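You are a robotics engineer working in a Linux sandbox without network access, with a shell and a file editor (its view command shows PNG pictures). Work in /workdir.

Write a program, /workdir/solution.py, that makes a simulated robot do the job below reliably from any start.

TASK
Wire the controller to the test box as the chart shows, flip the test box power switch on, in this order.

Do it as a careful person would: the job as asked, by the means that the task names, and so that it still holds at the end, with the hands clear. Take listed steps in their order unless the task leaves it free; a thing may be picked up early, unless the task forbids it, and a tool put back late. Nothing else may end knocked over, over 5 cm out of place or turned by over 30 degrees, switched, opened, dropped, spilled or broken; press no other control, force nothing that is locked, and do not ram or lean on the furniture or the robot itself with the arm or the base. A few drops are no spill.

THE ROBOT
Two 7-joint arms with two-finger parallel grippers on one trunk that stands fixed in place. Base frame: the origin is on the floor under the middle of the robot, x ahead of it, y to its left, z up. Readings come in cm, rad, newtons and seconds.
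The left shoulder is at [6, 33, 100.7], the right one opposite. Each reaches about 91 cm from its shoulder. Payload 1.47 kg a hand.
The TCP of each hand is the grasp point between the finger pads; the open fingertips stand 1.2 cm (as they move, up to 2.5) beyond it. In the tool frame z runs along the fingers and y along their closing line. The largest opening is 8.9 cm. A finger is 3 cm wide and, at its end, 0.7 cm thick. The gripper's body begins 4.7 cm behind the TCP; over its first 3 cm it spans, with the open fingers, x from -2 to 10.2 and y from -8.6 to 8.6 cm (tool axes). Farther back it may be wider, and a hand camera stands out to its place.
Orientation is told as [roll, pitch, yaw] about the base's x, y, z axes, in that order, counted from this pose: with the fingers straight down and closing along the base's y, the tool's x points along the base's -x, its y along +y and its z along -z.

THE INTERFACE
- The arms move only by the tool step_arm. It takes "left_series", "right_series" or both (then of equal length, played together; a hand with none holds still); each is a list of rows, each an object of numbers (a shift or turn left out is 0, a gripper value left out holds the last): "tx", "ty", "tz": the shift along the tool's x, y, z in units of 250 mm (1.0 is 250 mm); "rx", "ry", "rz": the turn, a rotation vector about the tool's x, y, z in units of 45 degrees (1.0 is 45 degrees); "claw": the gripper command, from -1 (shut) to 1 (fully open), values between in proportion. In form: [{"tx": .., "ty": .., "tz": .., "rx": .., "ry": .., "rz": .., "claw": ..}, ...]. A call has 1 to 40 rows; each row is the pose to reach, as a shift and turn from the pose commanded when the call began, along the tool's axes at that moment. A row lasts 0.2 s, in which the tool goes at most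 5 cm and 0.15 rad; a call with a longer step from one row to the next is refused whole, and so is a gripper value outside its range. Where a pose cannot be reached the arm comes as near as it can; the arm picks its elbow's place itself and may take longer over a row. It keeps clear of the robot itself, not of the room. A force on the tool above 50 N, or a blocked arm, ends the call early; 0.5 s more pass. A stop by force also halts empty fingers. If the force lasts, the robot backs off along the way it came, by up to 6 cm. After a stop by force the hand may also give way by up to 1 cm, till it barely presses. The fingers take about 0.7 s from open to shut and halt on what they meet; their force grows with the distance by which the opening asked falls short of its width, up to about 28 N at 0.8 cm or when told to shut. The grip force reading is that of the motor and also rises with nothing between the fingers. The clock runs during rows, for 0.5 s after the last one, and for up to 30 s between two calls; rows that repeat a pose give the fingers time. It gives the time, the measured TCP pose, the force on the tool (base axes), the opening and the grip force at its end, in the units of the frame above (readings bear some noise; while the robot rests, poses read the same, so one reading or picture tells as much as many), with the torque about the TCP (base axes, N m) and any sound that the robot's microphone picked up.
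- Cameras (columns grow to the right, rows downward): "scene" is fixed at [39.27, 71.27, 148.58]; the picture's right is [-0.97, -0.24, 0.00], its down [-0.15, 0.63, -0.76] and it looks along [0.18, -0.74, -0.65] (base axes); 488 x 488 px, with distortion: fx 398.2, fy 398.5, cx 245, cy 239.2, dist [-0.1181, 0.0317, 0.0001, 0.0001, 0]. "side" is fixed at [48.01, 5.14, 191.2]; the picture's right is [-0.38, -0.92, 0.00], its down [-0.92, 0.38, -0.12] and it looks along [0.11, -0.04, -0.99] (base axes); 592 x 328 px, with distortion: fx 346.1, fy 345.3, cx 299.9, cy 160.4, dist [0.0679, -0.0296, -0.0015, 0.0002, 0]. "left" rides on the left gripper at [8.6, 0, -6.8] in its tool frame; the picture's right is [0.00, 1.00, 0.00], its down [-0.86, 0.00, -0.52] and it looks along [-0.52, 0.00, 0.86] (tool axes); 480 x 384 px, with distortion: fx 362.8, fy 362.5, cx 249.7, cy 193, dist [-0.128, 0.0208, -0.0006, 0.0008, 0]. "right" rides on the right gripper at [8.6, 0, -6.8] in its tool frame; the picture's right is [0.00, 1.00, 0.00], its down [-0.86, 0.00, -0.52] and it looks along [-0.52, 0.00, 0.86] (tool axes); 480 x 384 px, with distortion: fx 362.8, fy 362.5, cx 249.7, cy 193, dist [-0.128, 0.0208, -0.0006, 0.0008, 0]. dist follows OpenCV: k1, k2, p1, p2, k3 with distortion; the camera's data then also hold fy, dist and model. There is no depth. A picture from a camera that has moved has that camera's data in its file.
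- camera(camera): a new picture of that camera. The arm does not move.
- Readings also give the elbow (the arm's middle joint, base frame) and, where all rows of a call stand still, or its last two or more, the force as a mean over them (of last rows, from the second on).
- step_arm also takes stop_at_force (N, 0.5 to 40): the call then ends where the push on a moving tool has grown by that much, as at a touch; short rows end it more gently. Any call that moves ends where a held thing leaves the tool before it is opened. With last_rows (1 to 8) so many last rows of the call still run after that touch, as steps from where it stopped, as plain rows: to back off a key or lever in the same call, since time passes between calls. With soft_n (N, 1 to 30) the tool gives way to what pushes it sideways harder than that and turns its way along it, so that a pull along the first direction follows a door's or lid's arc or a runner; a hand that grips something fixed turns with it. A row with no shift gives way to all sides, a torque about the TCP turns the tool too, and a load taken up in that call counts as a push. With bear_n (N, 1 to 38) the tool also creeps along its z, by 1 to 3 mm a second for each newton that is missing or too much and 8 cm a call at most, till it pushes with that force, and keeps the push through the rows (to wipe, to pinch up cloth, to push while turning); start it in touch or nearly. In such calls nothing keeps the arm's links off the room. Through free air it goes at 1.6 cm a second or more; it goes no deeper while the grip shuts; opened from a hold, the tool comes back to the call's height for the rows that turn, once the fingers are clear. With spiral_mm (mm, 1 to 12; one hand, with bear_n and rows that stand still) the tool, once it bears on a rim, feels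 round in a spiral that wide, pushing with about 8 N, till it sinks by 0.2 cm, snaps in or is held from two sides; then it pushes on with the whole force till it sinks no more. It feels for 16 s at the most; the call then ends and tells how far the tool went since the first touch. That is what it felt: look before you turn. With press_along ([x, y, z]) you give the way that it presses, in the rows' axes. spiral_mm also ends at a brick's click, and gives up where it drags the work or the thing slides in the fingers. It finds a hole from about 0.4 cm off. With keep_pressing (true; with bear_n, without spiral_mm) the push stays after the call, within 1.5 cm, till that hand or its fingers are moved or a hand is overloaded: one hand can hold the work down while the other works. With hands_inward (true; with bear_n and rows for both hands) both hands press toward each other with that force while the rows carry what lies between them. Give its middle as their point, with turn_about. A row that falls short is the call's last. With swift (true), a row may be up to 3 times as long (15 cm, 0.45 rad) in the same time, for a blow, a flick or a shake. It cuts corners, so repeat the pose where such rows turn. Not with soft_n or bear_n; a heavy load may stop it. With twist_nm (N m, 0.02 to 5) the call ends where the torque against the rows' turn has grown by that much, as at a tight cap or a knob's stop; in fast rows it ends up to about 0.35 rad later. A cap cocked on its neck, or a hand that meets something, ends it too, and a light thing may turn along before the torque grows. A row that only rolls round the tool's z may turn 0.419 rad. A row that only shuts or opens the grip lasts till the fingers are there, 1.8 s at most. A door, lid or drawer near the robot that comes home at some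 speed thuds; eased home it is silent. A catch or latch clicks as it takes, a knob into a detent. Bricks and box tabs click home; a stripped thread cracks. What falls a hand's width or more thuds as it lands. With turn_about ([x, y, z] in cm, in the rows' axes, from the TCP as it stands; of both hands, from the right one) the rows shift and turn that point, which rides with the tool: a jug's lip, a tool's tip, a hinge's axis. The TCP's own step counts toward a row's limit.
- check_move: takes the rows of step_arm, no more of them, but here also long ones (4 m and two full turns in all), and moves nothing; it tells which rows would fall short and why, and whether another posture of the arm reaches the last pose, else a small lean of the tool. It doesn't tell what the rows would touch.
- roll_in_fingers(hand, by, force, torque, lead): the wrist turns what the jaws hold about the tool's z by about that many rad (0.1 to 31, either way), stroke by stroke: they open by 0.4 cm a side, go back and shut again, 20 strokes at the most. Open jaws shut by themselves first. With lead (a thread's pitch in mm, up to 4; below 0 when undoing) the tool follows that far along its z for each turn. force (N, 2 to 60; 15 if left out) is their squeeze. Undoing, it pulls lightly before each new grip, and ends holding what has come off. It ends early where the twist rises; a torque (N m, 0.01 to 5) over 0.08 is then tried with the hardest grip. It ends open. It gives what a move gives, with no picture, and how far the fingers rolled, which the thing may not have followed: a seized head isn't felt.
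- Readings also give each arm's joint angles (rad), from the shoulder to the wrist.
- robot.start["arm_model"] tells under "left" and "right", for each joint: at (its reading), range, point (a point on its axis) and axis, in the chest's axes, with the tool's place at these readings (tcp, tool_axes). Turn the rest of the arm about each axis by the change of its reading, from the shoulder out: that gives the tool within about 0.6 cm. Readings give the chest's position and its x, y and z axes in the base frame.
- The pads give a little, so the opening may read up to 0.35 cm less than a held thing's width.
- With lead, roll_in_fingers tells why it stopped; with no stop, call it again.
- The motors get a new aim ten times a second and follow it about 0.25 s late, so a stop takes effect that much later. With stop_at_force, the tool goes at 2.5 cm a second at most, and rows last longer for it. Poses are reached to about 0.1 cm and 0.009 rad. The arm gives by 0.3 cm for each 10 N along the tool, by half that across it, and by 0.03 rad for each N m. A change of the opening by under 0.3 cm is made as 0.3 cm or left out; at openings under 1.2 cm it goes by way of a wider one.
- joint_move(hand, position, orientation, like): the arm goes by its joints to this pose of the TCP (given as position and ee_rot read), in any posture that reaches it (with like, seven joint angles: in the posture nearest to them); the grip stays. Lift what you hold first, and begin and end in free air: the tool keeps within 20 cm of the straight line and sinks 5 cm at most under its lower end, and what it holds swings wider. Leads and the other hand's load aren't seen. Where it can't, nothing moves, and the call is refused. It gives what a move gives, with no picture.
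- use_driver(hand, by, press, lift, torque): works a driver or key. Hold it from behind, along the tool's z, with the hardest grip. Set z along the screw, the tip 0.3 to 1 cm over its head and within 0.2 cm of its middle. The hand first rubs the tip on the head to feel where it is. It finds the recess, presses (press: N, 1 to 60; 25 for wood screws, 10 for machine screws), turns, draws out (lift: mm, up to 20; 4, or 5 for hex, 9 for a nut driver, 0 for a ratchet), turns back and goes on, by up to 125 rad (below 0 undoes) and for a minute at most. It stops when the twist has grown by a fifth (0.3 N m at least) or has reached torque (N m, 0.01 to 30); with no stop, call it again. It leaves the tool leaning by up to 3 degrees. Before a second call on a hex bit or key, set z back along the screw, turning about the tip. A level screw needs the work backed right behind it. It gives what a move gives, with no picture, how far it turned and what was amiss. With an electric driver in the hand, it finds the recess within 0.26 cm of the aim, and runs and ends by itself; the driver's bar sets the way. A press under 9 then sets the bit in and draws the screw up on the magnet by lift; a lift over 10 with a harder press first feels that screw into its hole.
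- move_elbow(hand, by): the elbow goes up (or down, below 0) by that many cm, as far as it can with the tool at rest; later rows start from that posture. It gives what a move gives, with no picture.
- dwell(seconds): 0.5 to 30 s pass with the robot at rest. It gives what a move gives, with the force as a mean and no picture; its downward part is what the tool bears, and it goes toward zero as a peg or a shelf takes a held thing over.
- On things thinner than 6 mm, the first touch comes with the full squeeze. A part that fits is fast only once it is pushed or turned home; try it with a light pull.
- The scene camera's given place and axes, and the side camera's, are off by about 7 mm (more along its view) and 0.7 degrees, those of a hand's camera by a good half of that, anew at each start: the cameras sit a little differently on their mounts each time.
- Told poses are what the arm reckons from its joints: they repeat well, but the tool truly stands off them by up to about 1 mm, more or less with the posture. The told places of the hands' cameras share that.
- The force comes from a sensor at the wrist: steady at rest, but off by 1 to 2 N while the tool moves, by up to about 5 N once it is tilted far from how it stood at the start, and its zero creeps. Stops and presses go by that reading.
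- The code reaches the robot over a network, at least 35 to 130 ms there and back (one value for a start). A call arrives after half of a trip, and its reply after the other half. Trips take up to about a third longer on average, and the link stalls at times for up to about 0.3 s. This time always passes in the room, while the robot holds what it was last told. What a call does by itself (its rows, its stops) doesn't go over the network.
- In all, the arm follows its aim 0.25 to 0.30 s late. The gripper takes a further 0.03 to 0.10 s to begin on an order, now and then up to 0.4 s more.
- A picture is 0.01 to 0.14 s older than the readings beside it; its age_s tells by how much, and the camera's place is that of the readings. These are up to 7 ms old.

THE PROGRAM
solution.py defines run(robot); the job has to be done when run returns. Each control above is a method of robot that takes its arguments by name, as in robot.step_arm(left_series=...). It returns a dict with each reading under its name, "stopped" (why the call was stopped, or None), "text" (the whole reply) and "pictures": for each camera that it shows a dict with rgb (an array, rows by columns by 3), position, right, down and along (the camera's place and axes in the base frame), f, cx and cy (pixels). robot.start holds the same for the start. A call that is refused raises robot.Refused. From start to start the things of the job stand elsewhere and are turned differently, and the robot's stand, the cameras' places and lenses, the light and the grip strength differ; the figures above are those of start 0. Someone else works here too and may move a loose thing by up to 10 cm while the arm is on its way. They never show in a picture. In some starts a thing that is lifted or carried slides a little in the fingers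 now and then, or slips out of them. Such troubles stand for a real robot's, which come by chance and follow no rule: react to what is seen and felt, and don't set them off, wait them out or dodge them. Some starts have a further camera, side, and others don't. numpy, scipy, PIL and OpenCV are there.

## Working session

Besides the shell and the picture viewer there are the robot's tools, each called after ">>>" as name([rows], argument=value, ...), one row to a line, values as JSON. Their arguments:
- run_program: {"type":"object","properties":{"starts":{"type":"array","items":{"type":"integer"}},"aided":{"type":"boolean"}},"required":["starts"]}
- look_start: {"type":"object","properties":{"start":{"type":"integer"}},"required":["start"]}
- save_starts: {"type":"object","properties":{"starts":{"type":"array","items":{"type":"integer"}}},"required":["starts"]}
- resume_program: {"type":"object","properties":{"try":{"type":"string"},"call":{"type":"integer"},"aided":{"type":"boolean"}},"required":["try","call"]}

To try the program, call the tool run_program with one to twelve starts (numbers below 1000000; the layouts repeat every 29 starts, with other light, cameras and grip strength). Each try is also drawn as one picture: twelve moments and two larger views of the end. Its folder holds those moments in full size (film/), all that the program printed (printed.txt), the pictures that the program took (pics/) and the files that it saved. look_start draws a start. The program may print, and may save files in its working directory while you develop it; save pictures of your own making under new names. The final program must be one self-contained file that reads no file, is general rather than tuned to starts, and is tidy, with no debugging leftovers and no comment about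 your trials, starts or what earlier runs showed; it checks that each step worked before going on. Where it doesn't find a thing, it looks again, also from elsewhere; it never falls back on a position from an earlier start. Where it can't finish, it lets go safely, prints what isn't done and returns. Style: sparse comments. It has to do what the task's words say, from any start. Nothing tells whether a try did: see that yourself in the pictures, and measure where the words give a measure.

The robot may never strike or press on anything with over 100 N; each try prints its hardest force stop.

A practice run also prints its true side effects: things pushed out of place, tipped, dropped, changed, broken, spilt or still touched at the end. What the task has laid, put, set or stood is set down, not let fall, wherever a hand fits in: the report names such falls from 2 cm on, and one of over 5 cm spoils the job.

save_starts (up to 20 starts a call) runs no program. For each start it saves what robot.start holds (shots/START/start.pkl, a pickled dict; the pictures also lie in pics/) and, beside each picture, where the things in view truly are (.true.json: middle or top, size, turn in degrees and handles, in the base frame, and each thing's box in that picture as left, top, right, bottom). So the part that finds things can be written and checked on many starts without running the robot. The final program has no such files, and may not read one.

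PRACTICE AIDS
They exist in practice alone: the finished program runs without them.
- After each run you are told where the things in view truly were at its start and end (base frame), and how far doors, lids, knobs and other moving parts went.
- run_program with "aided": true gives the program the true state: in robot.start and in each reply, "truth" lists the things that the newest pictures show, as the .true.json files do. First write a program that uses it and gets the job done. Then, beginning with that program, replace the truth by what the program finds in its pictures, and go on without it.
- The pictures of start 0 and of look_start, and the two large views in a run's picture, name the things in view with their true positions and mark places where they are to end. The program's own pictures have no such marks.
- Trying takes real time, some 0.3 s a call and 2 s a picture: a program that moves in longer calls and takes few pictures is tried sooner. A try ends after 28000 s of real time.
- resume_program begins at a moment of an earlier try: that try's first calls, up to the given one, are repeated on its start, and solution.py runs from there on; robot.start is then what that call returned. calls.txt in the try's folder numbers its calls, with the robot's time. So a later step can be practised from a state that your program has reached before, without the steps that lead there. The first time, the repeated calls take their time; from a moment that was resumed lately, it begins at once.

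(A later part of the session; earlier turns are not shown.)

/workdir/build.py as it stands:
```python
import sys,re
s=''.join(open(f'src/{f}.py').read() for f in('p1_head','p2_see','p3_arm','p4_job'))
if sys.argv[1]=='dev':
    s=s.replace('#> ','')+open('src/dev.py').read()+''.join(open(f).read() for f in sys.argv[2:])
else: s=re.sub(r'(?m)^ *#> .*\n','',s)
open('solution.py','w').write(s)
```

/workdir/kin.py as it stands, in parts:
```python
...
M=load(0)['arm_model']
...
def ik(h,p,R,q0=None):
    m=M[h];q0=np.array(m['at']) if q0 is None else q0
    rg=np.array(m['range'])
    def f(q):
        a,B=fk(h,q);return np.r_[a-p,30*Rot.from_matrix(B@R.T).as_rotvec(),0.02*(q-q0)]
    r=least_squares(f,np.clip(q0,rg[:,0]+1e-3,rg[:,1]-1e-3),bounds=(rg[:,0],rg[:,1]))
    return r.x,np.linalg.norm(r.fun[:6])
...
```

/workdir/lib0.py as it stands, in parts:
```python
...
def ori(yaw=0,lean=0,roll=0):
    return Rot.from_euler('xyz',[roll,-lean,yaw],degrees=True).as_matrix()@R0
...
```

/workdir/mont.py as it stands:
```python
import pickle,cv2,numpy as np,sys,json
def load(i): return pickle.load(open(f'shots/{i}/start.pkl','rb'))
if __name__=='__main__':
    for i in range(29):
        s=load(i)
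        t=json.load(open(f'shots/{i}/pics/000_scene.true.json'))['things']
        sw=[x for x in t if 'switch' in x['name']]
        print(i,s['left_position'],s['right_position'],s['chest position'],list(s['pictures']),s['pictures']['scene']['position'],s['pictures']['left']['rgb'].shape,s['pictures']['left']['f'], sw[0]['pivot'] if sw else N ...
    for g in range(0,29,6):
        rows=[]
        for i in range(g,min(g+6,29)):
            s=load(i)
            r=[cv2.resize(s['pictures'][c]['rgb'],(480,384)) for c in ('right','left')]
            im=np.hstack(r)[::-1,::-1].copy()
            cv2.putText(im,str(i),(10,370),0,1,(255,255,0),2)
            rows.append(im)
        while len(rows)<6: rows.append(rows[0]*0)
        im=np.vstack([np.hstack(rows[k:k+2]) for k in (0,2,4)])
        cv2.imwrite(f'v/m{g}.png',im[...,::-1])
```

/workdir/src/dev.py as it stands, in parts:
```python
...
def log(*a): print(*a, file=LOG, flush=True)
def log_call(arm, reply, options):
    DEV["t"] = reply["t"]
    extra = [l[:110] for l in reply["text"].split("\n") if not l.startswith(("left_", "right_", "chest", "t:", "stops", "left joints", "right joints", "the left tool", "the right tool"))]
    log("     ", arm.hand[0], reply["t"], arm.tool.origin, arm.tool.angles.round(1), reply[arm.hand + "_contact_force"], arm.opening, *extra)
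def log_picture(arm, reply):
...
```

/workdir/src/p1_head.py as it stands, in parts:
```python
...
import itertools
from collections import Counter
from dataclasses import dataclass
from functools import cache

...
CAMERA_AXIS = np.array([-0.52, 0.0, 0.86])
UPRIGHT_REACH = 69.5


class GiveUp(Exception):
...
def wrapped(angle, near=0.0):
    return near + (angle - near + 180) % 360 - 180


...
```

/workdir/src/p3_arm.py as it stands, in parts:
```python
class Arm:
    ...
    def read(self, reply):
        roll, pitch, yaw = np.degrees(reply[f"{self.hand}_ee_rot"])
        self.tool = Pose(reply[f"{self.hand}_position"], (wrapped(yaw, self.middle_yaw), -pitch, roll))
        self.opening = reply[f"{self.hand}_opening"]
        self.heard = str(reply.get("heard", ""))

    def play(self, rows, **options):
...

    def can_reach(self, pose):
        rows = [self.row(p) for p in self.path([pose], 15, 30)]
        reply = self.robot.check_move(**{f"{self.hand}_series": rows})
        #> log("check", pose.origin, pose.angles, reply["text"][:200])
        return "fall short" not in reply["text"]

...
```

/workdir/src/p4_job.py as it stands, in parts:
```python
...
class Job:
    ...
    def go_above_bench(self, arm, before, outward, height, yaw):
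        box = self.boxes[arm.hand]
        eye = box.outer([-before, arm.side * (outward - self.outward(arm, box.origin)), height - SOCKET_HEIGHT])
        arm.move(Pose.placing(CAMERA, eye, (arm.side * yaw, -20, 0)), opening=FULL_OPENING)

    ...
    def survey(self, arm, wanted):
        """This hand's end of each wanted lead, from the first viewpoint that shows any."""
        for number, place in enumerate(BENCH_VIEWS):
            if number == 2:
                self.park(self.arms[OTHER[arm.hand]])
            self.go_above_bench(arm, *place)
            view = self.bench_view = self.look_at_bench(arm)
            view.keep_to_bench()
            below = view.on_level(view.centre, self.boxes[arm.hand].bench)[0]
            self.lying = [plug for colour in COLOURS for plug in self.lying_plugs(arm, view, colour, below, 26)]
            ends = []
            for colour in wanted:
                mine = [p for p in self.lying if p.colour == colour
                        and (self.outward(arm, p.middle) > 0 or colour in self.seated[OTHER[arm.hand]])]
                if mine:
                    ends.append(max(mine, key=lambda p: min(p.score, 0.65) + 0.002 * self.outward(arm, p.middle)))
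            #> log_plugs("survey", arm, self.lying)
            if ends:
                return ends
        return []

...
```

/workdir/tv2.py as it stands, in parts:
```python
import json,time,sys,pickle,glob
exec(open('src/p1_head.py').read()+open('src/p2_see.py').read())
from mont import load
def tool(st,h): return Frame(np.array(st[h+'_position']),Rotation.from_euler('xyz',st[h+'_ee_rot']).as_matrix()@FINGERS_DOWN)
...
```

```bash
cd /workdir && cat > kin2.py <<'E'
from kin import *
np.set_printoptions(precision=2,suppress=True,linewidth=200)
def elbow(h,q):
    m=M[h];p=np.array(m['point'][3])
    for i in range(2,-1,-1):
        Q=Rot.from_rotvec(np.array(m['axis'][i])*(q[i]-m['at'][i])).as_matrix()
        p=Q@(p-m['point'][i])+m['point'][i]
    return p+[0,0,100.7]
def manifold(h,p,R,n=60):
    rng=np.random.default_rng(0);out=[]
    rg=np.array(M[h]['range'])
    for k in range(n):
        q0=rng.uniform(rg[:,0],rg[:,1]); q0[4]*=0.3; q0[5]=1.5
        q,e=ik(h,p,R,q0)
        if e<0.05: out.append(np.r_[q,elbow(h,q)])
    out=np.array(out)
    return out[np.argsort(out[:,8])] if len(out) else out
if __name__=='__main__':
    for p in ((62,-28.3,80.6),(62,-33.4,80.6),(57,-28.3,82)):
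        print(p); print(manifold('right',np.array(p),ori(0,3),70))
E
python3 kin2.py; sed -n 385,412p runs/014_start37/log.txt | cut -c1-200
```

```text
(62, -28.3, 80.6)
[[  2.18  -1.56  -1.47   1.8   -1.57   1.63  -2.31  27.02 -54.05 101.59]
 [  2.19  -1.63  -1.42   1.8   -1.64   1.7   -2.31  27.19 -53.88  99.69]
 [  2.19  -1.66  -1.4    1.8   -1.66   1.72  -2.31  27.24 -53.78  99.06]
 [ -0.96   1.24   1.43   1.81  -1.31   1.33  -2.34  26.31 -52.84 109.63]
 [ -0.96   1.24   1.43   1.81  -1.31   1.33  -2.34  26.31 -52.83 109.64]
 [  2.19  -1.21  -1.73   1.81  -1.29   1.31  -2.34  26.26 -52.6  110.26]
 [ -0.95   1.18   1.39   1.81  -1.26   1.28  -2.35  26.19 -52.31 110.95]
 [  2.24  -1.86  -1.24   1.81  -1.84   1.92  -2.34  27.68 -52.2   93.85]
 [ -0.94   1.13   1.35   1.81  -1.21   1.23  -2.37  26.08 -51.73 112.19]
 [  2.21  -1.11  -1.8    1.81  -1.2    1.22  -2.37  26.04 -51.53 112.56]
 [ -0.93   1.11   1.34   1.81  -1.2    1.22  -2.37  26.04 -51.52 112.58]
 [ -0.93   1.1    1.33   1.81  -1.19   1.21  -2.37  26.02 -51.42 112.77]
 [  2.21  -1.08  -1.83   1.82  -1.17   1.2   -2.38  25.98 -51.17 113.2 ]
 [ -0.9    1.     1.24   1.82  -1.09   1.12  -2.41  25.8  -49.94 115.09]
 [ -0.89   0.97   1.22   1.83  -1.06   1.1   -2.42  25.74 -49.52 115.64]
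 [ -0.87   0.94   1.18   1.83  -1.02   1.07  -2.44  25.66 -48.86 116.44]
 [ -0.84   0.87   1.11   1.84  -0.95   1.01  -2.47  25.51 -47.61 117.78]
 [  2.32  -0.84  -2.06   1.84  -0.91   0.99  -2.49  25.44 -46.98 118.38]
 [  2.34  -0.82  -2.09   1.85  -0.88   0.97  -2.5   25.38 -46.45 118.84]
 [ -0.78   0.79   1.02   1.85  -0.85   0.95  -2.52  25.33 -45.9  119.3 ]
 [ -0.72   0.73   0.93   1.86  -0.76   0.89  -2.57  25.16 -44.25 120.5 ]
 [ -0.64   0.66   0.82   1.87  -0.65   0.84  -2.63  24.98 -42.31 121.65]
 [ -0.63   0.65   0.8    1.87  -0.64   0.83  -2.64  24.96 -42.05 121.78]
 [ -0.41   0.55   0.54   1.89  -0.41   0.76  -2.78  24.61 -38.11 123.36]
 [ -0.35   1.33   1.29   1.03   1.89  -1.43   0.63  34.76 -38.09 106.41]
 [ -0.05   0.48   0.15   1.9   -0.11   0.71  -2.98  24.18 -33.14 124.27]
 [  0.05   0.48   0.04   1.91  -0.03   0.71  -3.03  24.07 -31.87 124.33]
 [  0.09   0.48  -0.01   1.91  -0.     0.71  -3.05  24.03 -31.4  124.33]
 [  0.09   0.48  -0.01   1.91  -0.     0.71  -3.05  24.03 -31.4  124.33]
 [  0.09   0.48  -0.01   1.91  -0.     0.71  -3.05  24.03 -31.4  124.33]
 [  0.09   0.48  -0.01   1.91  -0.     0.71  -3.05  24.03 -31.4  124.33]
 [ -2.72  -0.51   2.77   1.9    0.26   0.73   3.05  23.66 -27.14 123.93]
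 [  0.42   0.51  -0.37   1.9    0.26   0.73   3.05  23.66 -27.14 123.93]
 [  0.42   0.51  -0.37   1.9    0.26   0.73   3.05  23.66 -27.14 123.93]
 [  0.42   0.51  -0.37   1.9    0.26   0.73   3.05  23.66 -27.14 123.93]
 [  0.42   0.51  -0.37   1.9    0.26   0.73   3.05  23.66 -27.14 123.93]
 [  0.42   0.51  -0.37   1.9    0.26   0.73   3.05  23.66 -27.14 123.93]
 [  0.42   0.51  -0.37   1.9    0.26   0.73   3.05  23.66 -27.14 123.93]
 [  0.42   0.51  -0.37   1.9    0.26   0.73   3.05  23.66 -27.14 123.93]
 [  0.51   1.31  -1.26   1.03  -1.93  -1.41  -0.45  33.46 -23.23 106.73]
 [  0.76   0.63  -0.76   1.88   0.59   0.81   2.84  23.2  -21.56 122.13]
 [ -2.31  -0.67   2.3    1.87   0.66   0.85   2.8   23.09 -20.17 121.42]
 [  0.88   0.72  -0.92   1.86   0.73   0.88   2.76  22.99 -18.94 120.68]
 [  0.93   0.76  -0.98   1.85   0.8    0.92   2.72  22.9  -17.73 119.86]
 [ -2.19  -0.79   2.12   1.85   0.84   0.94   2.7   22.86 -17.06 119.34]
 [  0.96   0.8   -1.03   1.85   0.86   0.95   2.69  22.84 -16.8  119.13]
 [  1.05   0.95  -1.19   1.83   1.03   1.07   2.61  22.66 -13.84 116.23]
 [  1.06   0.98  -1.23   1.83   1.07   1.1    2.59  22.64 -13.21 115.44]
 [  1.08   1.03  -1.27   1.82   1.11   1.14   2.57  22.61 -12.5  114.47]
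 [  1.08   1.03  -1.27   1.82   1.11   1.14   2.57  22.61 -12.46 114.42]
 [  1.09   1.05  -1.29   1.82   1.14   1.16   2.56  22.6  -12.12 113.9 ]
 [ -2.01  -1.29   1.67   1.8    1.35   1.37   2.5   22.68  -9.59 108.42]
 [ -2.    -1.34   1.64   1.8    1.39   1.41   2.49  22.73  -9.26 107.2 ]
 [ -2.    -1.42   1.57   1.8    1.46   1.49   2.48  22.84  -8.86 105.12]
 [  1.14   1.48  -1.61   1.8    1.51   1.55   2.48  22.96  -8.7  103.46]]
(62, -33.4, 80.6)
[[  2.08  -1.56  -1.47   1.81  -1.57   1.63  -2.4   24.85 -56.02 101.49]
 [  2.09  -1.66  -1.4    1.81  -1.66   1.72  -2.4   25.1  -55.76  98.92]
 [  2.08  -1.29  -1.67   1.81  -1.35   1.38  -2.42  24.33 -55.17 108.34]
 [ -1.06   1.24   1.44   1.81  -1.31   1.33  -2.43  24.26 -54.8  109.48]
 [  2.09  -1.21  -1.72   1.82  -1.29   1.31  -2.43  24.22 -54.52 110.23]
 [ -1.05   1.18   1.4    1.82  -1.26   1.28  -2.44  24.18 -54.23 110.92]
 [  2.15  -1.87  -1.24   1.81  -1.84   1.92  -2.43  25.7  -54.18  93.67]
 [ -1.04   1.13   1.35   1.82  -1.21   1.23  -2.46  24.12 -53.63 112.19]
 [ -1.04   1.12   1.35   1.82  -1.2    1.22  -2.46  24.11 -53.5  112.43]
 [  2.11  -1.11  -1.8    1.82  -1.2    1.22  -2.46  24.11 -53.44 112.55]
 [ -1.03   1.11   1.34   1.82  -1.2    1.21  -2.46  24.1  -53.4  112.61]
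 [  2.12  -1.08  -1.82   1.83  -1.17   1.19  -2.47  24.08 -53.05 113.23]
 [ -1.     1.     1.24   1.83  -1.09   1.12  -2.5   24.01 -51.78 115.15]
 [ -0.99   0.97   1.22   1.84  -1.06   1.09  -2.51  23.99 -51.38 115.68]
 [ -0.97   0.94   1.19   1.84  -1.03   1.07  -2.53  23.97 -50.8  116.39]
 [ -0.94   0.87   1.12   1.85  -0.95   1.01  -2.56  23.94 -49.42 117.86]
 [  2.22  -0.84  -2.05   1.85  -0.91   0.98  -2.58  23.93 -48.84 118.41]
 [  2.24  -0.81  -2.09   1.85  -0.88   0.96  -2.6   23.92 -48.23 118.94]
 [ -0.88   0.79   1.03   1.86  -0.85   0.94  -2.61  23.92 -47.7  119.38]
 [ -0.82   0.72   0.93   1.87  -0.75   0.88  -2.67  23.91 -45.88 120.68]
 [ -0.73   0.65   0.82   1.88  -0.64   0.83  -2.73  23.91 -43.99 121.78]
 [ -0.72   0.64   0.8    1.88  -0.62   0.82  -2.74  23.91 -43.64 121.96]
 [ -0.45   1.32   1.29   1.05   1.9   -1.42   0.55  34.05 -41.02 106.59]
 [ -0.48   0.54   0.52   1.9   -0.38   0.75  -2.9   23.92 -39.45 123.57]
 [ -0.19   0.48   0.2    1.91  -0.14   0.71  -3.05  23.95 -35.45 124.32]
 [ -0.19   0.48   0.2    1.91  -0.14   0.71  -3.05  23.95 -35.45 124.32]
 [ -0.19   0.48   0.2    1.91  -0.14   0.71  -3.05  23.95 -35.45 124.32]
 [ -0.19   0.48   0.2    1.91  -0.14   0.71  -3.05  23.95 -35.45 124.32]
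 [ -0.19   0.48   0.2    1.91  -0.14   0.71  -3.05  23.95 -35.45 124.32]
 [  0.15   0.48  -0.17   1.91   0.12   0.71   3.05  23.98 -31.21 124.35]
 [  0.15   0.48  -0.17   1.91   0.12   0.71   3.05  23.98 -31.21 124.35]
 [  0.15   0.48  -0.17   1.91   0.12   0.71   3.05  23.98 -31.21 124.35]
 [  0.15   0.48  -0.17   1.91   0.12   0.71   3.05  23.98 -31.21 124.35]
 [  0.15   0.48  -0.17   1.91   0.12   0.71   3.05  23.98 -31.21 124.35]
 [  0.3    0.5   -0.34   1.91   0.24   0.72   2.97  24.   -29.2  124.1 ]
 [ -2.82  -0.5    2.78   1.91   0.26   0.72   2.96  24.   -28.91 124.05]
 [  0.34   0.5   -0.38   1.91   0.27   0.73   2.95  24.   -28.67 124.01]
 [ -2.82  -1.14   2.29   1.    -2.33  -1.24  -0.41  33.86 -27.98 109.9 ]
 [  0.43   1.3   -1.25   1.05  -1.94  -1.4   -0.55  34.13 -25.58 107.  ]
 [  0.68   0.63  -0.77   1.88   0.6    0.81   2.74  24.05 -23.12 122.2 ]
 [ -2.4   -0.67   2.29   1.88   0.68   0.85   2.7   24.07 -21.7  121.47]
 [  0.8    0.71  -0.92   1.87   0.74   0.88   2.66  24.09 -20.52 120.77]
 [  0.84   0.76  -0.99   1.86   0.81   0.92   2.62  24.11 -19.34 119.97]
 [ -2.28  -0.79   2.12   1.86   0.85   0.94   2.6   24.13 -18.66 119.45]
 [  0.87   0.8   -1.04   1.86   0.86   0.95   2.59  24.13 -18.38 119.23]
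 [  0.96   0.94  -1.19   1.84   1.03   1.07   2.51  24.23 -15.5  116.43]
 [  0.98   0.98  -1.23   1.83   1.07   1.1    2.49  24.26 -14.81 115.59]
 [  0.99   1.02  -1.27   1.83   1.11   1.14   2.48  24.3  -14.09 114.61]
 [  1.     1.05  -1.29   1.83   1.14   1.16   2.47  24.33 -13.71 114.04]
 [ -2.09  -1.28   1.67   1.81   1.35   1.37   2.41  24.64 -11.16 108.55]
 [ -2.09  -1.33   1.63   1.81   1.39   1.42   2.4   24.72 -10.82 107.28]
 [ -2.09  -1.42   1.58   1.81   1.46   1.49   2.39  24.87 -10.43 105.22]
 [  1.05   1.48  -1.61   1.81   1.51   1.55   2.38  25.01 -10.28 103.59]]
(57, -28.3, 82)
[[  2.05  -1.54  -1.45   2.    -1.53   1.64  -2.23  24.16 -56.52 102.37]
 [  2.07  -1.63  -1.39   2.    -1.59   1.72  -2.23  24.47 -56.33  99.98]
 [  2.07  -1.65  -1.38   2.    -1.61   1.74  -2.23  24.54 -56.24  99.38]
 [ -1.1    1.26   1.54   2.    -1.34   1.39  -2.26  23.24 -55.61 109.48]
 [ -1.1    1.19   1.51   2.01  -1.29   1.33  -2.27  23.03 -55.06 111.15]
 [ -1.1    1.19   1.5    2.01  -1.29   1.32  -2.27  23.01 -55.01 111.28]
 [  2.12  -1.85  -1.25   2.    -1.76   1.94  -2.25  25.24 -54.72  94.07]
 [  2.04  -1.15  -1.66   2.01  -1.26   1.29  -2.28  22.9  -54.66 112.14]
 [ -1.1    1.13   1.47   2.01  -1.24   1.27  -2.29  22.81 -54.36 112.83]
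 [ -1.09   1.06   1.43   2.02  -1.19   1.2   -2.31  22.6  -53.51 114.47]
 [  2.05  -1.06  -1.71   2.02  -1.19   1.2   -2.31  22.6  -53.51 114.48]
 [  2.06  -0.99  -1.75   2.02  -1.13   1.15  -2.33  22.4  -52.62 115.92]
 [ -1.07   0.96   1.37   2.03  -1.11   1.12  -2.34  22.31 -52.14 116.62]
 [ -1.06   0.9    1.33   2.03  -1.06   1.07  -2.37  22.14 -51.17 117.88]
 [ -1.05   0.88   1.31   2.03  -1.04   1.06  -2.37  22.07 -50.8  118.33]
 [  2.11  -0.82  -1.87   2.04  -0.98   1.01  -2.4   21.9  -49.7  119.51]
 [  2.12  -0.79  -1.89   2.04  -0.95   0.98  -2.42  21.82 -49.12 120.08]
 [ -1.01   0.77   1.23   2.05  -0.93   0.97  -2.43  21.76 -48.69 120.49]
 [  2.17  -0.7   -1.97   2.05  -0.85   0.91  -2.48  21.54 -47.09 121.82]
 [ -0.96   0.68   1.15   2.06  -0.83   0.9   -2.49  21.48 -46.6  122.18]
 [ -0.83   0.54   0.98   2.08  -0.64   0.8   -2.6   21.06 -42.97 124.36]
 [ -0.52   1.13   1.24   1.45   2.03  -1.29   0.8   32.11 -42.24 111.61]
 [ -0.78   0.5    0.92   2.08  -0.58   0.77  -2.64  20.94 -41.85 124.88]
 [ -0.73   0.47   0.87   2.09  -0.54   0.75  -2.67  20.84 -40.93 125.25]
 [ -0.09   0.32   0.19   2.11  -0.1    0.67  -2.97  20.08 -33.32 126.92]
 [  0.13   0.31  -0.03   2.11   0.01   0.66  -3.05  19.9  -31.42 126.97]
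 [  0.13   0.31  -0.03   2.11   0.01   0.66  -3.05  19.9  -31.42 126.97]
 [  0.13   0.31  -0.03   2.11   0.01   0.66  -3.05  19.9  -31.42 126.97]
 [  0.13   0.31  -0.03   2.11   0.01   0.66  -3.05  19.9  -31.42 126.97]
 [  0.13   0.31  -0.03   2.11   0.01   0.66  -3.05  19.9  -31.42 126.97]
 [ -2.56  -0.35   2.64   2.11   0.26   0.68   3.05  19.51 -27.21 126.58]
 [  0.58   0.35  -0.5    2.11   0.26   0.68   3.05  19.51 -27.21 126.58]
 [  0.58   0.35  -0.5    2.11   0.26   0.68   3.05  19.51 -27.21 126.58]
 [  0.58   0.35  -0.5    2.11   0.26   0.68   3.05  19.51 -27.21 126.58]
 [  0.58   0.35  -0.5    2.11   0.26   0.68   3.05  19.51 -27.21 126.58]
 [  0.58   0.35  -0.5    2.11   0.26   0.68   3.05  19.51 -27.21 126.58]
 [  0.58   0.35  -0.5    2.11   0.26   0.68   3.05  19.51 -27.21 126.58]
 [  0.58   0.35  -0.5    2.11   0.26   0.68   3.05  19.51 -27.21 126.58]
 [ -2.62  -0.89   2.35   1.39  -2.46  -1.08  -0.37  29.68 -23.7  116.14]
 [  0.93   0.48  -0.88   2.09   0.53   0.75   2.86  19.08 -22.26 125.18]
 [ -2.13  -0.53   2.17   2.08   0.62   0.79   2.8   18.95 -20.55 124.43]
 [  1.05   0.57  -1.03   2.07   0.68   0.81   2.77  18.86 -19.47 123.88]
 [  1.07   0.58  -1.04   2.07   0.7    0.82   2.76  18.84 -19.12 123.69]
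 [ -2.03  -0.64   2.04   2.06   0.77   0.86   2.71  18.74 -17.74 122.85]
 [  1.14   0.67  -1.14   2.06   0.81   0.88   2.69  18.68 -16.91 122.29]
 [ -1.98  -0.71   1.96   2.05   0.86   0.92   2.66  18.62 -15.93 121.56]
 [  1.22   0.83  -1.28   2.04   0.99   1.01   2.59  18.49 -13.37 119.26]
 [  1.24   0.89  -1.32   2.03   1.04   1.06   2.56  18.46 -12.26 118.03]
 [  1.25   0.91  -1.33   2.03   1.05   1.07   2.55  18.45 -12.02 117.75]
 [  1.26   0.98  -1.38   2.02   1.11   1.13   2.53  18.44 -10.9  116.27]
 [ -1.85  -1.27   1.59   2.     1.34   1.38   2.45  18.71  -7.51 109.32]
 [ -1.85  -1.28   1.59   2.     1.34   1.39   2.45  18.73  -7.44 109.11]
 [ -1.85  -1.39   1.53   2.     1.42   1.49   2.43  18.97  -6.8  106.3 ]
 [  1.28   1.54  -1.7    2.     1.53   1.63   2.42  19.44  -6.49 102.26]]
      r 487.2 [ 63.98 -24.23  80.69] [ 0.2  0.4 -0.2] [0.5, 0.2, -0.1] 2.2
      r 489.2 [ 63.64 -24.25  88.3 ] [ 0.2  0.5 -0.2] [0.3, -0.1, -0.1] 2.2
== result right red plug True
      r 493.2 [ 53.89 -32.63  99.53] [-90.  -19.8   0.3] [0.3, 0.0, 0.6] 8.88
      l 494.3 [53.95 22.7  99.26] [ 90.  -19.9   0.2] [-0.9, -0.4, 0.3] 8.84
      r 495.4 [ 53.97 -32.72  99.65] [-90.  -19.8   0.3] [0.2, 0.0, 0.6] 8.88
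   pic 76 survey
  PLUG survey right black [ 53.02 -36.69] -96 0.95 err [-0.01 -0.14  0.01] (174.0, 90)
== chosen right black []
      r 498.1 [ 53.02 -36.07  84.24] [-95.8   2.   -0.1] [0.5, 0.1, -0.1] 2.27
   pic 77 pick
  PLUG hover plug right black [ 53.06 -36.62] -96 0.97 err [ 0.03 -0.07  0.01] (174.0, 90)
grip plug [ 53.14 -35.99  76.75] [-96.38   2.     0.  ] 2.3 0.0
      r 499.2 [ 53.12 -35.98  81.74] [-96.3   2.   -0.2] [0.4, 0.0, -0.3] 2.27
      r 501.6 [ 53.1  -35.96  77.69] [-96.3   2.   -0.1] [0.3, -0.2, -0.4] 2.27
      r 503.5 [ 53.14 -35.96  76.76] [-96.3   2.   -0.2] [0.4, 0.0, -0.2] 2.27
      r 504.5 [ 53.15 -35.96  76.77] [-96.3   2.   -0.1] [0.5, -0.1, -0.2] 1.27
   pic 78 pick
      r 511.6 [ 57.25 -28.37  82.62] [-0.6  2.2 -0.2] [0.4, 0.0, -0.5] 1.33
   pic 79 plug_in
  HELD black 0.87 was [-3.64  0.    2.29] 2.0 seen [-3.86 -0.03  2.49] 5.5 err [ 0.21  0.   -0.07] tilt -3.3 90
      r 514.7 [ 61.4  -28.33  80.55] [-0.2  5.5 -0.3] [0.2, 0.1, -0.2] 1.33
   pic 80 plug_in
  AIM tip [-0.47  0.08 -0.02] true centre [-3.4  0.1  0. ] (-91.0, 93)
      r 527.4 [ 62.03 -28.27  80.57] [-0.2  5.5 -0.3] [0.3, 0.3, -0.6] 1.27 right hand out of reach, approached as far as the arm can: row 2, 3 (row 2: joint 3, 7 at its end (1 is at the
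   pic 81 plug_in
  AIM tip [0.16 0.14 0.  ] true centre [-2.8  0.2  0. ] (-90.0, 93)
      r 529.7 [ 58.54 -28.29  80.61] [-0.2  5.5 -0.3] [0.4, 0.1, -0.5] 1.27
```

```bash
cd /workdir && awk '$2>490 && $2<530' runs/014_start37/calls.txt; cp solution.py solution_dev_014.py; cat > solution.py <<'E'
import numpy as np
def show(tag, r):
    print(tag, r["t"], r["right_position"], r["right_ee_rot"], r["right_joint angles"], r["right_elbow"], r["stopped"])
def run(robot):
    s = robot.start
    show("start", s)
    print("left", s["left_joint angles"], s["left_elbow"])
    r = robot.move_elbow(hand="right", by=-6); show("elbow", r); print(r["text"])
    r = robot.step_arm(right_series=[{"tx": -0.04*k} for k in range(1,5)]); show("fwd", r)
    r = robot.step_arm(right_series=[{"tx": 0.1*k} for k in range(1,5)]); show("back", r)
    r = robot.step_arm(right_series=[{}]*30); show("still", r)
    r = robot.step_arm(right_series=[{"tz": -0.1*k} for k in range(1,5)]); show("up", r)
    r = robot.step_arm(right_series=[{"tz": 0.1*k} for k in range(1,5)]); show("down", r)
E
```

```text
258 493.2 s step_arm
259 494.3 s step_arm
260 495.4 s step_arm
261 495.5 s camera
262 498.1 s step_arm
263 498.1 s camera
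264 499.2 s step_arm
265 501.6 s step_arm
266 503.5 s step_arm
267 504.5 s step_arm
268 504.5 s camera
269 511.6 s step_arm
270 511.7 s camera
271 514.7 s step_arm
272 514.8 s camera
273 527.4 s step_arm
274 527.5 s camera
275 529.7 s step_arm
```

>>> resume_program(try="014_start37", call=269)

```text
start 37: the program ran to its end; ended at 525 s after 6 calls; force stops 0; side effects: lab lead black tbox is still touched; picture: runs/015_start37/film.png
truly, at the start (base frame, cm): blue lead middle [47.6, -14.5, 74.3]; blue plug middle [46.1, 16.6, 74.6], turned -177.0 degrees; blue plug middle [49.1, -45.6, 74.6], turned -177.0 degrees; red lead middle [60.9, -15.4, 74.3]; red plug middle [58.2, 15.1, 74.6], turned -169.0 degrees; red plug middle [63.9, -46.0, 74.6], turned -172.0 degrees; yellow lead middle [54.7, -12.5, 74.3]; yellow plug middle [52.7, 18.6, 74.6], turned -176.0 degrees; yellow plug middle [56.8, -43.5, 74.6], turned -176.0 degrees; black lead middle [58.2, -3.0, 74.3]; black plug middle [54.5, 27.7, 74.6], turned -172.0 degrees; black plug middle [63.4, -33.3, 74.7], turned -164.0 degrees; green lead middle [62.7, 1.7, 74.3]; green plug middle [66.3, 32.5, 74.6], turned 172.0 degrees; green plug middle [59.0, -29.0, 74.7], turned 173.0 degrees; test box power switch middle [71.5, -16.0, 84.2], turned to 0.0 degrees (shut 0.0, open 90.0)
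truly, at the end (base frame, cm): blue lead middle [49.2, -7.9, 75.8]; blue plug middle [64.8, 1.6, 78.5], turned 90.0 degrees; blue plug middle [64.8, -20.0, 78.5], turned -90.0 degrees; red lead middle [54.8, -4.8, 75.9]; red plug middle [64.8, 18.4, 78.5], turned 90.0 degrees; red plug middle [64.8, -24.2, 78.5], turned -90.0 degrees; yellow lead middle [55.4, -7.4, 76.2]; yellow plug middle [64.8, 10.0, 78.5], turned 28.0 degrees; yellow plug middle [64.8, -11.6, 78.5], turned -90.0 degrees; black lead middle [50.1, -6.8, 76.0]; black plug middle [64.8, 14.2, 78.5], turned 90.0 degrees; black plug middle [52.4, -28.4, 80.3], turned -90.0 degrees; green lead middle [57.0, -4.7, 75.8]; green plug middle [64.8, 5.8, 78.5], turned 90.0 degrees; green plug middle [64.8, -15.8, 78.5], turned -90.0 degrees; test box power switch middle [71.5, -16.0, 84.2], turned to 0.0 degrees (shut 0.0, open 90.0)
truly, parts that move: test box power switch turns from 0 (shut) to 90 (open) degrees: 0 at the start, 0 to 0 on the way, 0 at the end
start 511.6 [57.25, -28.37, 82.63] [-0.003, -0.039, -0.01] [-2.971, -0.314, 3.06, 2.084, 0.028, 0.705, -3.058] [19.9, -31.0, 126.91] None
left [-1.239, 0.124, 1.353, 1.974, 0.251, 1.119, -1.569] [12.41, 35.81, 129.6]
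elbow 512.5 [57.24, -28.39, 82.63] [-0.001, -0.039, -0.012] [-2.971, -0.314, 3.06, 2.084, 0.03, 0.705, -3.058] [19.9, -31.0, 126.91] None
t: 512.5
left_position: [53.96, 22.72, 99.25]
left_ee_rot: [0.003, 0.347, 1.571]
left_contact_force: [-0.7, -0.3, 0.2]
left_moment: [0.06, -0.09, 0.03]
left_opening: 8.84
left_grip_force: 0.1
left_joint angles: [-1.239, 0.122, 1.353, 1.974, 0.251, 1.119, -1.569]
left_elbow: [12.41, 35.81, 129.6]
right_position: [57.24, -28.39, 82.63]
right_ee_rot: [-0.001, -0.039, -0.012]
right_contact_force: [0.2, 0.0, -0.1]
right_moment: [-0.01, 0.01, 0.01]
right_opening: 1.33
right_grip_force: 24.7
right_joint angles: [-2.971, -0.314, 3.06, 2.084, 0.03, 0.705, -3.058]
right_elbow: [19.9, -31.0, 126.91]
right hand out of reach, approached as far as the arm can: row 1
chest position: [0.0, 0.01, 100.72]
chest axes: [[1.0, 0.0, 0.0], [0.0, 1.0, 0.0], [0.0, 0.0, 1.0]]
fwd 514.1 [61.27, -28.33, 82.77] [-0.011, -0.042, -0.012] [-2.953, -0.424, 3.033, 1.915, 0.044, 0.764, -3.07] [22.59, -30.4, 125.3] None
back 515.5 [51.24, -28.42, 82.36] [-0.002, -0.039, -0.004] [-2.923, -0.155, 3.026, 2.321, 0.019, 0.628, -3.049] [15.61, -31.5, 128.79] None
still 522.1 [51.28, -28.42, 82.35] [-0.002, -0.037, -0.003] [-2.925, -0.157, 3.028, 2.32, 0.021, 0.63, -3.049] [15.61, -31.5, 128.79] None
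up 523.5 [50.83, -28.4, 92.35] [-0.002, -0.037, -0.003] [-2.435, 0.044, 2.545, 2.222, -0.04, 0.92, -3.004] [10.18, -33.3, 130.21] None
down 524.9 [51.3, -28.42, 82.43] [-0.002, -0.038, -0.003] [-2.869, -0.157, 2.971, 2.318, 0.035, 0.632, -3.061] [15.6, -31.22, 128.8] None
```

```bash
cd /workdir && cat > kin3.py <<'E'
from kin2 import *
from lib0 import Rot
def att(yaw,lean): return Rot.from_euler("xyz",[0,-lean,yaw],degrees=True).as_matrix()@np.diag([-1.,1,-1])
for p,yaw,lean in (((53.9,-32.6,99.5),-90,-20),((53.9,-17,99.5),-90,-20),((59,-17,99.5),-90,-20),((49,-38,99.5),-90,-20),((40,-42,104),-30,0)):
    m=manifold('right',np.array(p),att(yaw,lean),120)
    m=m[(m[:,1]>0)&(m[:,5]>0)&(m[:,0]<0.3)&(m[:,9]>115)]
    print(p); print(m[::2])
E
python3 kin3.py; grep -h "survey" -B1 runs/014_start3[1234]/log.txt | grep "^      [lr]" | awk '{print $1,$3,$4,$5,$6}' | sort | uniq -c | sort -rn | head -20
```

```text
(53.9, -32.6, 99.5)
[[ -1.42   1.05   1.8    1.9   -0.7    1.42  -1.04  14.76 -56.75 116.36]
 [ -1.43   1.02   1.79   1.9   -0.68   1.4   -1.06  14.48 -56.35 117.09]
 [ -1.49   0.75   1.69   1.93  -0.42   1.26  -1.25  12.68 -52.   122.61]
 [ -1.5    0.7    1.67   1.93  -0.38   1.25  -1.28  12.47 -51.15 123.38]
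 [ -1.52   0.58   1.63   1.94  -0.25   1.21  -1.38  12.   -48.48 125.4 ]
 [ -1.48   0.21   1.42   1.94   0.15   1.19  -1.69  11.8  -39.37 129.19]
 [ -1.13   0.08   1.01   1.94   0.3    1.22  -1.8   12.18 -35.66 129.69]
 [ -1.02   0.07   0.89   1.94   0.31   1.23  -1.81  12.23 -35.31 129.71]
 [ -0.97   0.06   0.84   1.93   0.32   1.23  -1.82  12.24 -35.19 129.72]
 [ -0.73   0.05   0.6    1.93   0.34   1.23  -1.83  12.31 -34.71 129.74]
 [ -0.15   0.04  -0.     1.93   0.37   1.24  -1.85  12.43 -33.96 129.74]]
(53.9, -17, 99.5)
[[ -1.09   1.06   1.79   1.91  -0.79   1.32  -0.72  22.02 -52.9  115.97]
 [ -1.13   0.95   1.75   1.92  -0.68   1.25  -0.79  20.68 -51.76 118.55]
 [ -1.19   0.6    1.62   1.96  -0.31   1.09  -1.04  16.92 -46.21 125.04]
 [ -1.2    0.47   1.58   1.96  -0.17   1.06  -1.15  15.73 -43.56 126.77]
 [ -1.2    0.45   1.57   1.96  -0.14   1.06  -1.17  15.51 -43.01 127.07]
 [ -0.9    0.1    1.12   1.96   0.29   1.08  -1.48  12.91 -34.11 129.63]
 [ -0.86   0.09   1.07   1.96   0.3    1.09  -1.49  12.86 -33.88 129.65]
 [ -0.78   0.08   0.99   1.96   0.31   1.09  -1.5   12.79 -33.54 129.67]
 [ -0.56   0.06   0.76   1.95   0.34   1.1   -1.52  12.67 -32.92 129.71]
 [  0.02   0.05   0.17   1.95   0.38   1.11  -1.55  12.51 -32.01 129.73]
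 [  0.19   0.05  -0.     1.95   0.39   1.11  -1.56  12.48 -31.8  129.73]]
(59, -17, 99.5)
[[ -0.94   1.04   1.68   1.7   -0.78   1.35  -0.8   24.91 -50.15 116.  ]
 [ -0.95   0.99   1.64   1.71  -0.73   1.32  -0.83  24.39 -49.68 117.12]
 [ -0.96   0.89   1.58   1.72  -0.62   1.25  -0.89  23.35 -48.52 119.24]
 [ -0.96   0.8    1.51   1.73  -0.52   1.21  -0.96  22.46 -47.25 121.  ]
 [ -0.93   0.62   1.37   1.74  -0.31   1.14  -1.09  20.79 -44.12 124.01]
 [ -0.86   0.49   1.24   1.75  -0.14   1.11  -1.2   19.68 -41.36 125.78]
 [ -0.82   0.43   1.16   1.75  -0.07   1.1   -1.26  19.23 -40.03 126.42]
 [ -0.67   0.34   0.96   1.75   0.07   1.1   -1.35  18.45 -37.4  127.37]
 [ -0.64   0.32   0.91   1.75   0.1    1.11  -1.37  18.34 -36.93 127.5 ]
 [ -0.57   0.3    0.83   1.75   0.14   1.11  -1.39  18.14 -36.14 127.69]
 [ -0.28   0.24   0.5    1.75   0.25   1.13  -1.47  17.63 -33.78 128.09]
 [ -0.01   0.22   0.19   1.74   0.33   1.15  -1.53  17.34 -32.13 128.21]]
(49, -38, 99.5)
[[ -1.65   1.11   1.89   2.02  -0.7    1.48  -1.12   8.86 -58.76 115.33]
 [ -1.73   0.91   1.85   2.04  -0.54   1.37  -1.25   7.47 -55.81 119.76]
 [ -1.77   0.82   1.83   2.05  -0.45   1.32  -1.31   7.02 -54.07 121.7 ]
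 [ -1.78   0.78   1.83   2.05  -0.42   1.31  -1.34   6.88 -53.33 122.42]
 [ -1.85   0.61   1.81   2.06  -0.25   1.25  -1.48   6.53 -49.58 125.41]
 [ -2.33   0.16   2.1    2.06   0.22   1.24  -1.87   7.91 -37.57 130.05]]
(40, -42, 104)
[[ -1.82   1.16   2.23   2.16  -0.85   1.82  -2.04   3.8  -58.88 115.23]
 [ -1.9    1.07   2.22   2.18  -0.78   1.74  -2.1    2.08 -57.18 117.61]
 [ -2.41   0.65   2.39   2.23  -0.43   1.43  -2.46  -2.48 -45.46 126.37]]
      1 r [ 54. -27.71 99.59]
      1 r [ 53.99 -27.72 99.6
      1 r [ 53.98 -27.76 99.6
      1 r [ 53.97 -27.82 99.63]
      1 r [ 53.97 -27.73 99.59]
      1 r [ 53.97 -27.73 99.56]
      1 r [ 49.05 -32.85 99.63]
      1 r [ 49.01 -32.88 99.6
      1 r [ 49. -32.84 99.62]
      1 r [ 48.98 -32.88 99.57]
      1 r [ 48.95 -32.92 99.64]
      1 r [ 48.93 -37.8 99.47]
      1 r [ 48.89 -37.8 99.49]
      1 r [ 48.89 -37.78 99.49]
      1 r [ 48.88 -37.74 99.54]
      1 r [ 48.86 -37.79 99.56]
      1 r [ 48.86 -37.76 99.58]
      1 r [ 48.85 -37.74 99.56]
      1 r [ 48.84 -37.82 99.6
      1 r [ 48.84 -37.75 99.6
```

```bash
cd /workdir && python3 - <<'E'
import re
p='src/p1_head.py'; s=open(p).read()
s=s.replace("UPRIGHT_REACH = 69.5\n","UPRIGHT_REACH = 69.5\nELBOW_OUT = [-1.3, 0.6, 1.55, 1.9, -0.3, 1.2, -1.3]\n")
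open(p,'w').write(s)
p='src/p3_arm.py'; s=open(p).read()
s=s.replace('''        self.opening = reply[f"{self.hand}_opening"]
''','''        self.opening = reply[f"{self.hand}_opening"]
        self.joints = np.array(reply[f"{self.hand}_joint angles"])
''')
s=s.replace('''    def can_reach(self, pose):''','''    def swing_elbow_out(self):
        """With the elbow inward, the joints run out of range at the outer sockets."""
        if self.joints[1] > 0.35 and abs(self.joints[0] - ELBOW_OUT[0]) < 0.8:
            return
        yaw, lean, roll = self.aim.angles
        with suppress(self.robot.Refused):
            self.read(self.robot.joint_move(hand=self.hand, position=self.aim.origin.tolist(), like=ELBOW_OUT,
                                            orientation=np.radians([roll, -lean, wrapped(yaw)]).tolist()))
            #> log("   JOINT_MOVE", self.hand, self.tool.origin - self.aim.origin, self.tool.angles - self.aim.angles, self.joints)
            self.aim = self.tool

    def can_reach(self, pose):''')
open(p,'w').write(s)
p='src/p1_head.py'; s=open(p).read()
s=s.replace("from collections import Counter\n","from collections import Counter\nfrom contextlib import suppress\n")
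open(p,'w').write(s)
p='src/p4_job.py'; s=open(p).read()
s=s.replace('''            self.go_above_bench(arm, *place)
            view =''','''            self.go_above_bench(arm, *place)
            if number == 0:
                arm.swing_elbow_out()
            view =''')
open(p,'w').write(s)
p='src/dev.py'; s=open(p).read()
s=s.replace('reply[arm.hand + "_contact_force"], arm.opening, *extra)','reply[arm.hand + "_contact_force"], arm.opening, "q", arm.joints, *extra)')
open(p,'w').write(s)
E
python3 build.py dev; python3 -c "import solution"; cat summ.py
```

```text
import sys,re,glob
for d in sorted(sum([glob.glob(f'runs/{a}_start*') for a in sys.argv[1:]],[])):
    L=open(d+'/log.txt').read().split('\n');out=[];pic=0
    for l in L:
        m=re.match(r'   pic (\d+)',l)
        if m: pic=int(m[1])
        if l.startswith('== result'):
            w=l.split();out.append(f"{w[2][0]}{w[3][:3]}"+('' if w[5]=='True' else f"[{w[4]}@{pic}]"))
        if 'heard: pop' in l or 'thud' in l: out.append(f'POP@{pic}' if 'pop' in l else f'THUD@{pic}')
        if 'passed its limit' in l and 'SHORT' not in l or 'blocked' in l: out.append(f'HARD@{pic}')
        if l.startswith('== unplug'): out.append('UNPLUG-'+l.split()[3])
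        if l.startswith('Traceback'): out.append('CRASH')
    print(d[5:],' '.join(out),'| seats',sum(l.startswith('seats') for l in L),'ptr',[l.split()[1][:5] for l in L if l.startswith('pointer')],'aims',sum(l.startswith('  HELD') for l in L))
```

>>> run_program(starts=[37,31], aided=true)

```text
start 37: the program ran to its end; ended at 591 s after 304 calls; force stops 0; side effects: none; picture: runs/016_start37/film.png
truly, at the start (base frame, cm): blue lead middle [47.6, -14.5, 74.3]; blue plug middle [46.1, 16.6, 74.6], turned -177.0 degrees; blue plug middle [49.1, -45.6, 74.6], turned -177.0 degrees; red lead middle [60.9, -15.4, 74.3]; red plug middle [58.2, 15.1, 74.6], turned -169.0 degrees; red plug middle [63.9, -46.0, 74.6], turned -172.0 degrees; yellow lead middle [54.7, -12.5, 74.3]; yellow plug middle [52.7, 18.6, 74.6], turned -176.0 degrees; yellow plug middle [56.8, -43.5, 74.6], turned -176.0 degrees; black lead middle [58.2, -3.0, 74.3]; black plug middle [54.5, 27.7, 74.6], turned -172.0 degrees; black plug middle [63.4, -33.3, 74.7], turned -164.0 degrees; green lead middle [62.7, 1.7, 74.3]; green plug middle [66.3, 32.5, 74.6], turned 172.0 degrees; green plug middle [59.0, -29.0, 74.7], turned 173.0 degrees; test box power switch middle [71.5, -16.0, 84.2], turned to 0.0 degrees (shut 0.0, open 90.0)
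truly, at the end (base frame, cm): blue lead middle [49.1, -8.0, 75.7]; blue plug middle [64.8, 1.6, 78.5], turned 90.0 degrees; blue plug middle [64.8, -20.0, 78.5], turned -90.0 degrees; red lead middle [55.2, -4.3, 75.9]; red plug middle [64.8, 18.4, 78.5], turned 90.0 degrees; red plug middle [64.8, -24.2, 78.5], turned -90.0 degrees; yellow lead middle [55.9, -7.2, 76.2]; yellow plug middle [64.8, 10.0, 78.5], turned 77.0 degrees; yellow plug middle [64.8, -11.6, 78.5], turned -90.0 degrees; black lead middle [54.8, -6.7, 75.7]; black plug middle [64.8, 14.2, 78.5], turned 90.0 degrees; black plug middle [64.8, -28.4, 78.5], turned -90.0 degrees; green lead middle [57.2, -4.2, 75.9]; green plug middle [64.8, 5.8, 78.5], turned 90.0 degrees; green plug middle [64.8, -15.8, 78.5], turned -90.0 degrees; test box power switch middle [71.5, -16.0, 84.2], turned to 90.0 degrees (shut 0.0, open 90.0)
truly, parts that move: test box power switch turns from 0 (shut) to 90 (open) degrees: 0 at the start, 0 to 90 on the way, 90 at the end

start 31: the program ran to its end; ended at 585 s after 299 calls; force stops 0; side effects: none; picture: runs/016_start31/film.png
truly, at the start (base frame, cm): blue lead middle [39.6, -17.7, 74.3]; blue plug middle [39.4, 13.4, 74.6], turned -180.0 degrees; blue plug middle [39.8, -48.8, 74.6], turned -180.0 degrees; red lead middle [43.0, -8.9, 74.3]; red plug middle [42.6, 22.2, 74.6], turned -179.0 degrees; red plug middle [43.5, -40.0, 74.6], turned -179.0 degrees; yellow lead middle [46.3, -16.1, 74.3]; yellow plug middle [47.6, 15.0, 74.6], turned 178.0 degrees; yellow plug middle [45.0, -47.2, 74.6], turned 178.0 degrees; black lead middle [56.3, 3.8, 74.3]; black plug middle [61.4, 34.5, 74.6], turned 171.0 degrees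; black plug middle [51.2, -26.9, 74.6], turned 171.0 degrees; green lead middle [58.9, -7.2, 74.3]; green plug middle [61.2, 23.8, 74.6], turned 176.0 degrees; green plug middle [56.5, -38.2, 74.6], turned 176.0 degrees; test box power switch middle [66.5, -21.0, 84.2], turned to 0.0 degrees (shut 0.0, open 90.0)
truly, at the end (base frame, cm): blue lead middle [44.1, -13.8, 75.9]; blue plug middle [59.8, -3.4, 78.5], turned 90.0 degrees; blue plug middle [59.8, -25.0, 78.5], turned -90.0 degrees; red lead middle [48.4, -9.7, 76.2]; red plug middle [59.8, 13.4, 78.5], turned 90.0 degrees; red plug middle [59.8, -29.2, 78.5], turned -90.0 degrees; yellow lead middle [45.6, -9.5, 75.6]; yellow plug middle [59.8, 5.0, 78.5], turned 90.0 degrees; yellow plug middle [59.8, -16.6, 78.5], turned -90.0 degrees; black lead middle [48.4, -12.5, 75.6]; black plug middle [59.8, 9.2, 78.5], turned 90.0 degrees; black plug middle [59.8, -33.4, 78.5], turned -90.0 degrees; green lead middle [47.9, -11.9, 75.8]; green plug middle [59.8, 0.8, 78.5], turned 90.0 degrees; green plug middle [59.8, -20.8, 78.5], turned -90.0 degrees; test box power switch middle [66.5, -21.0, 84.2], turned to 90.0 degrees (shut 0.0, open 90.0)
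truly, parts that move: test box power switch turns from 0 (shut) to 90 (open) degrees: 0 at the start, 0 to 90 on the way, 90 at the end
```

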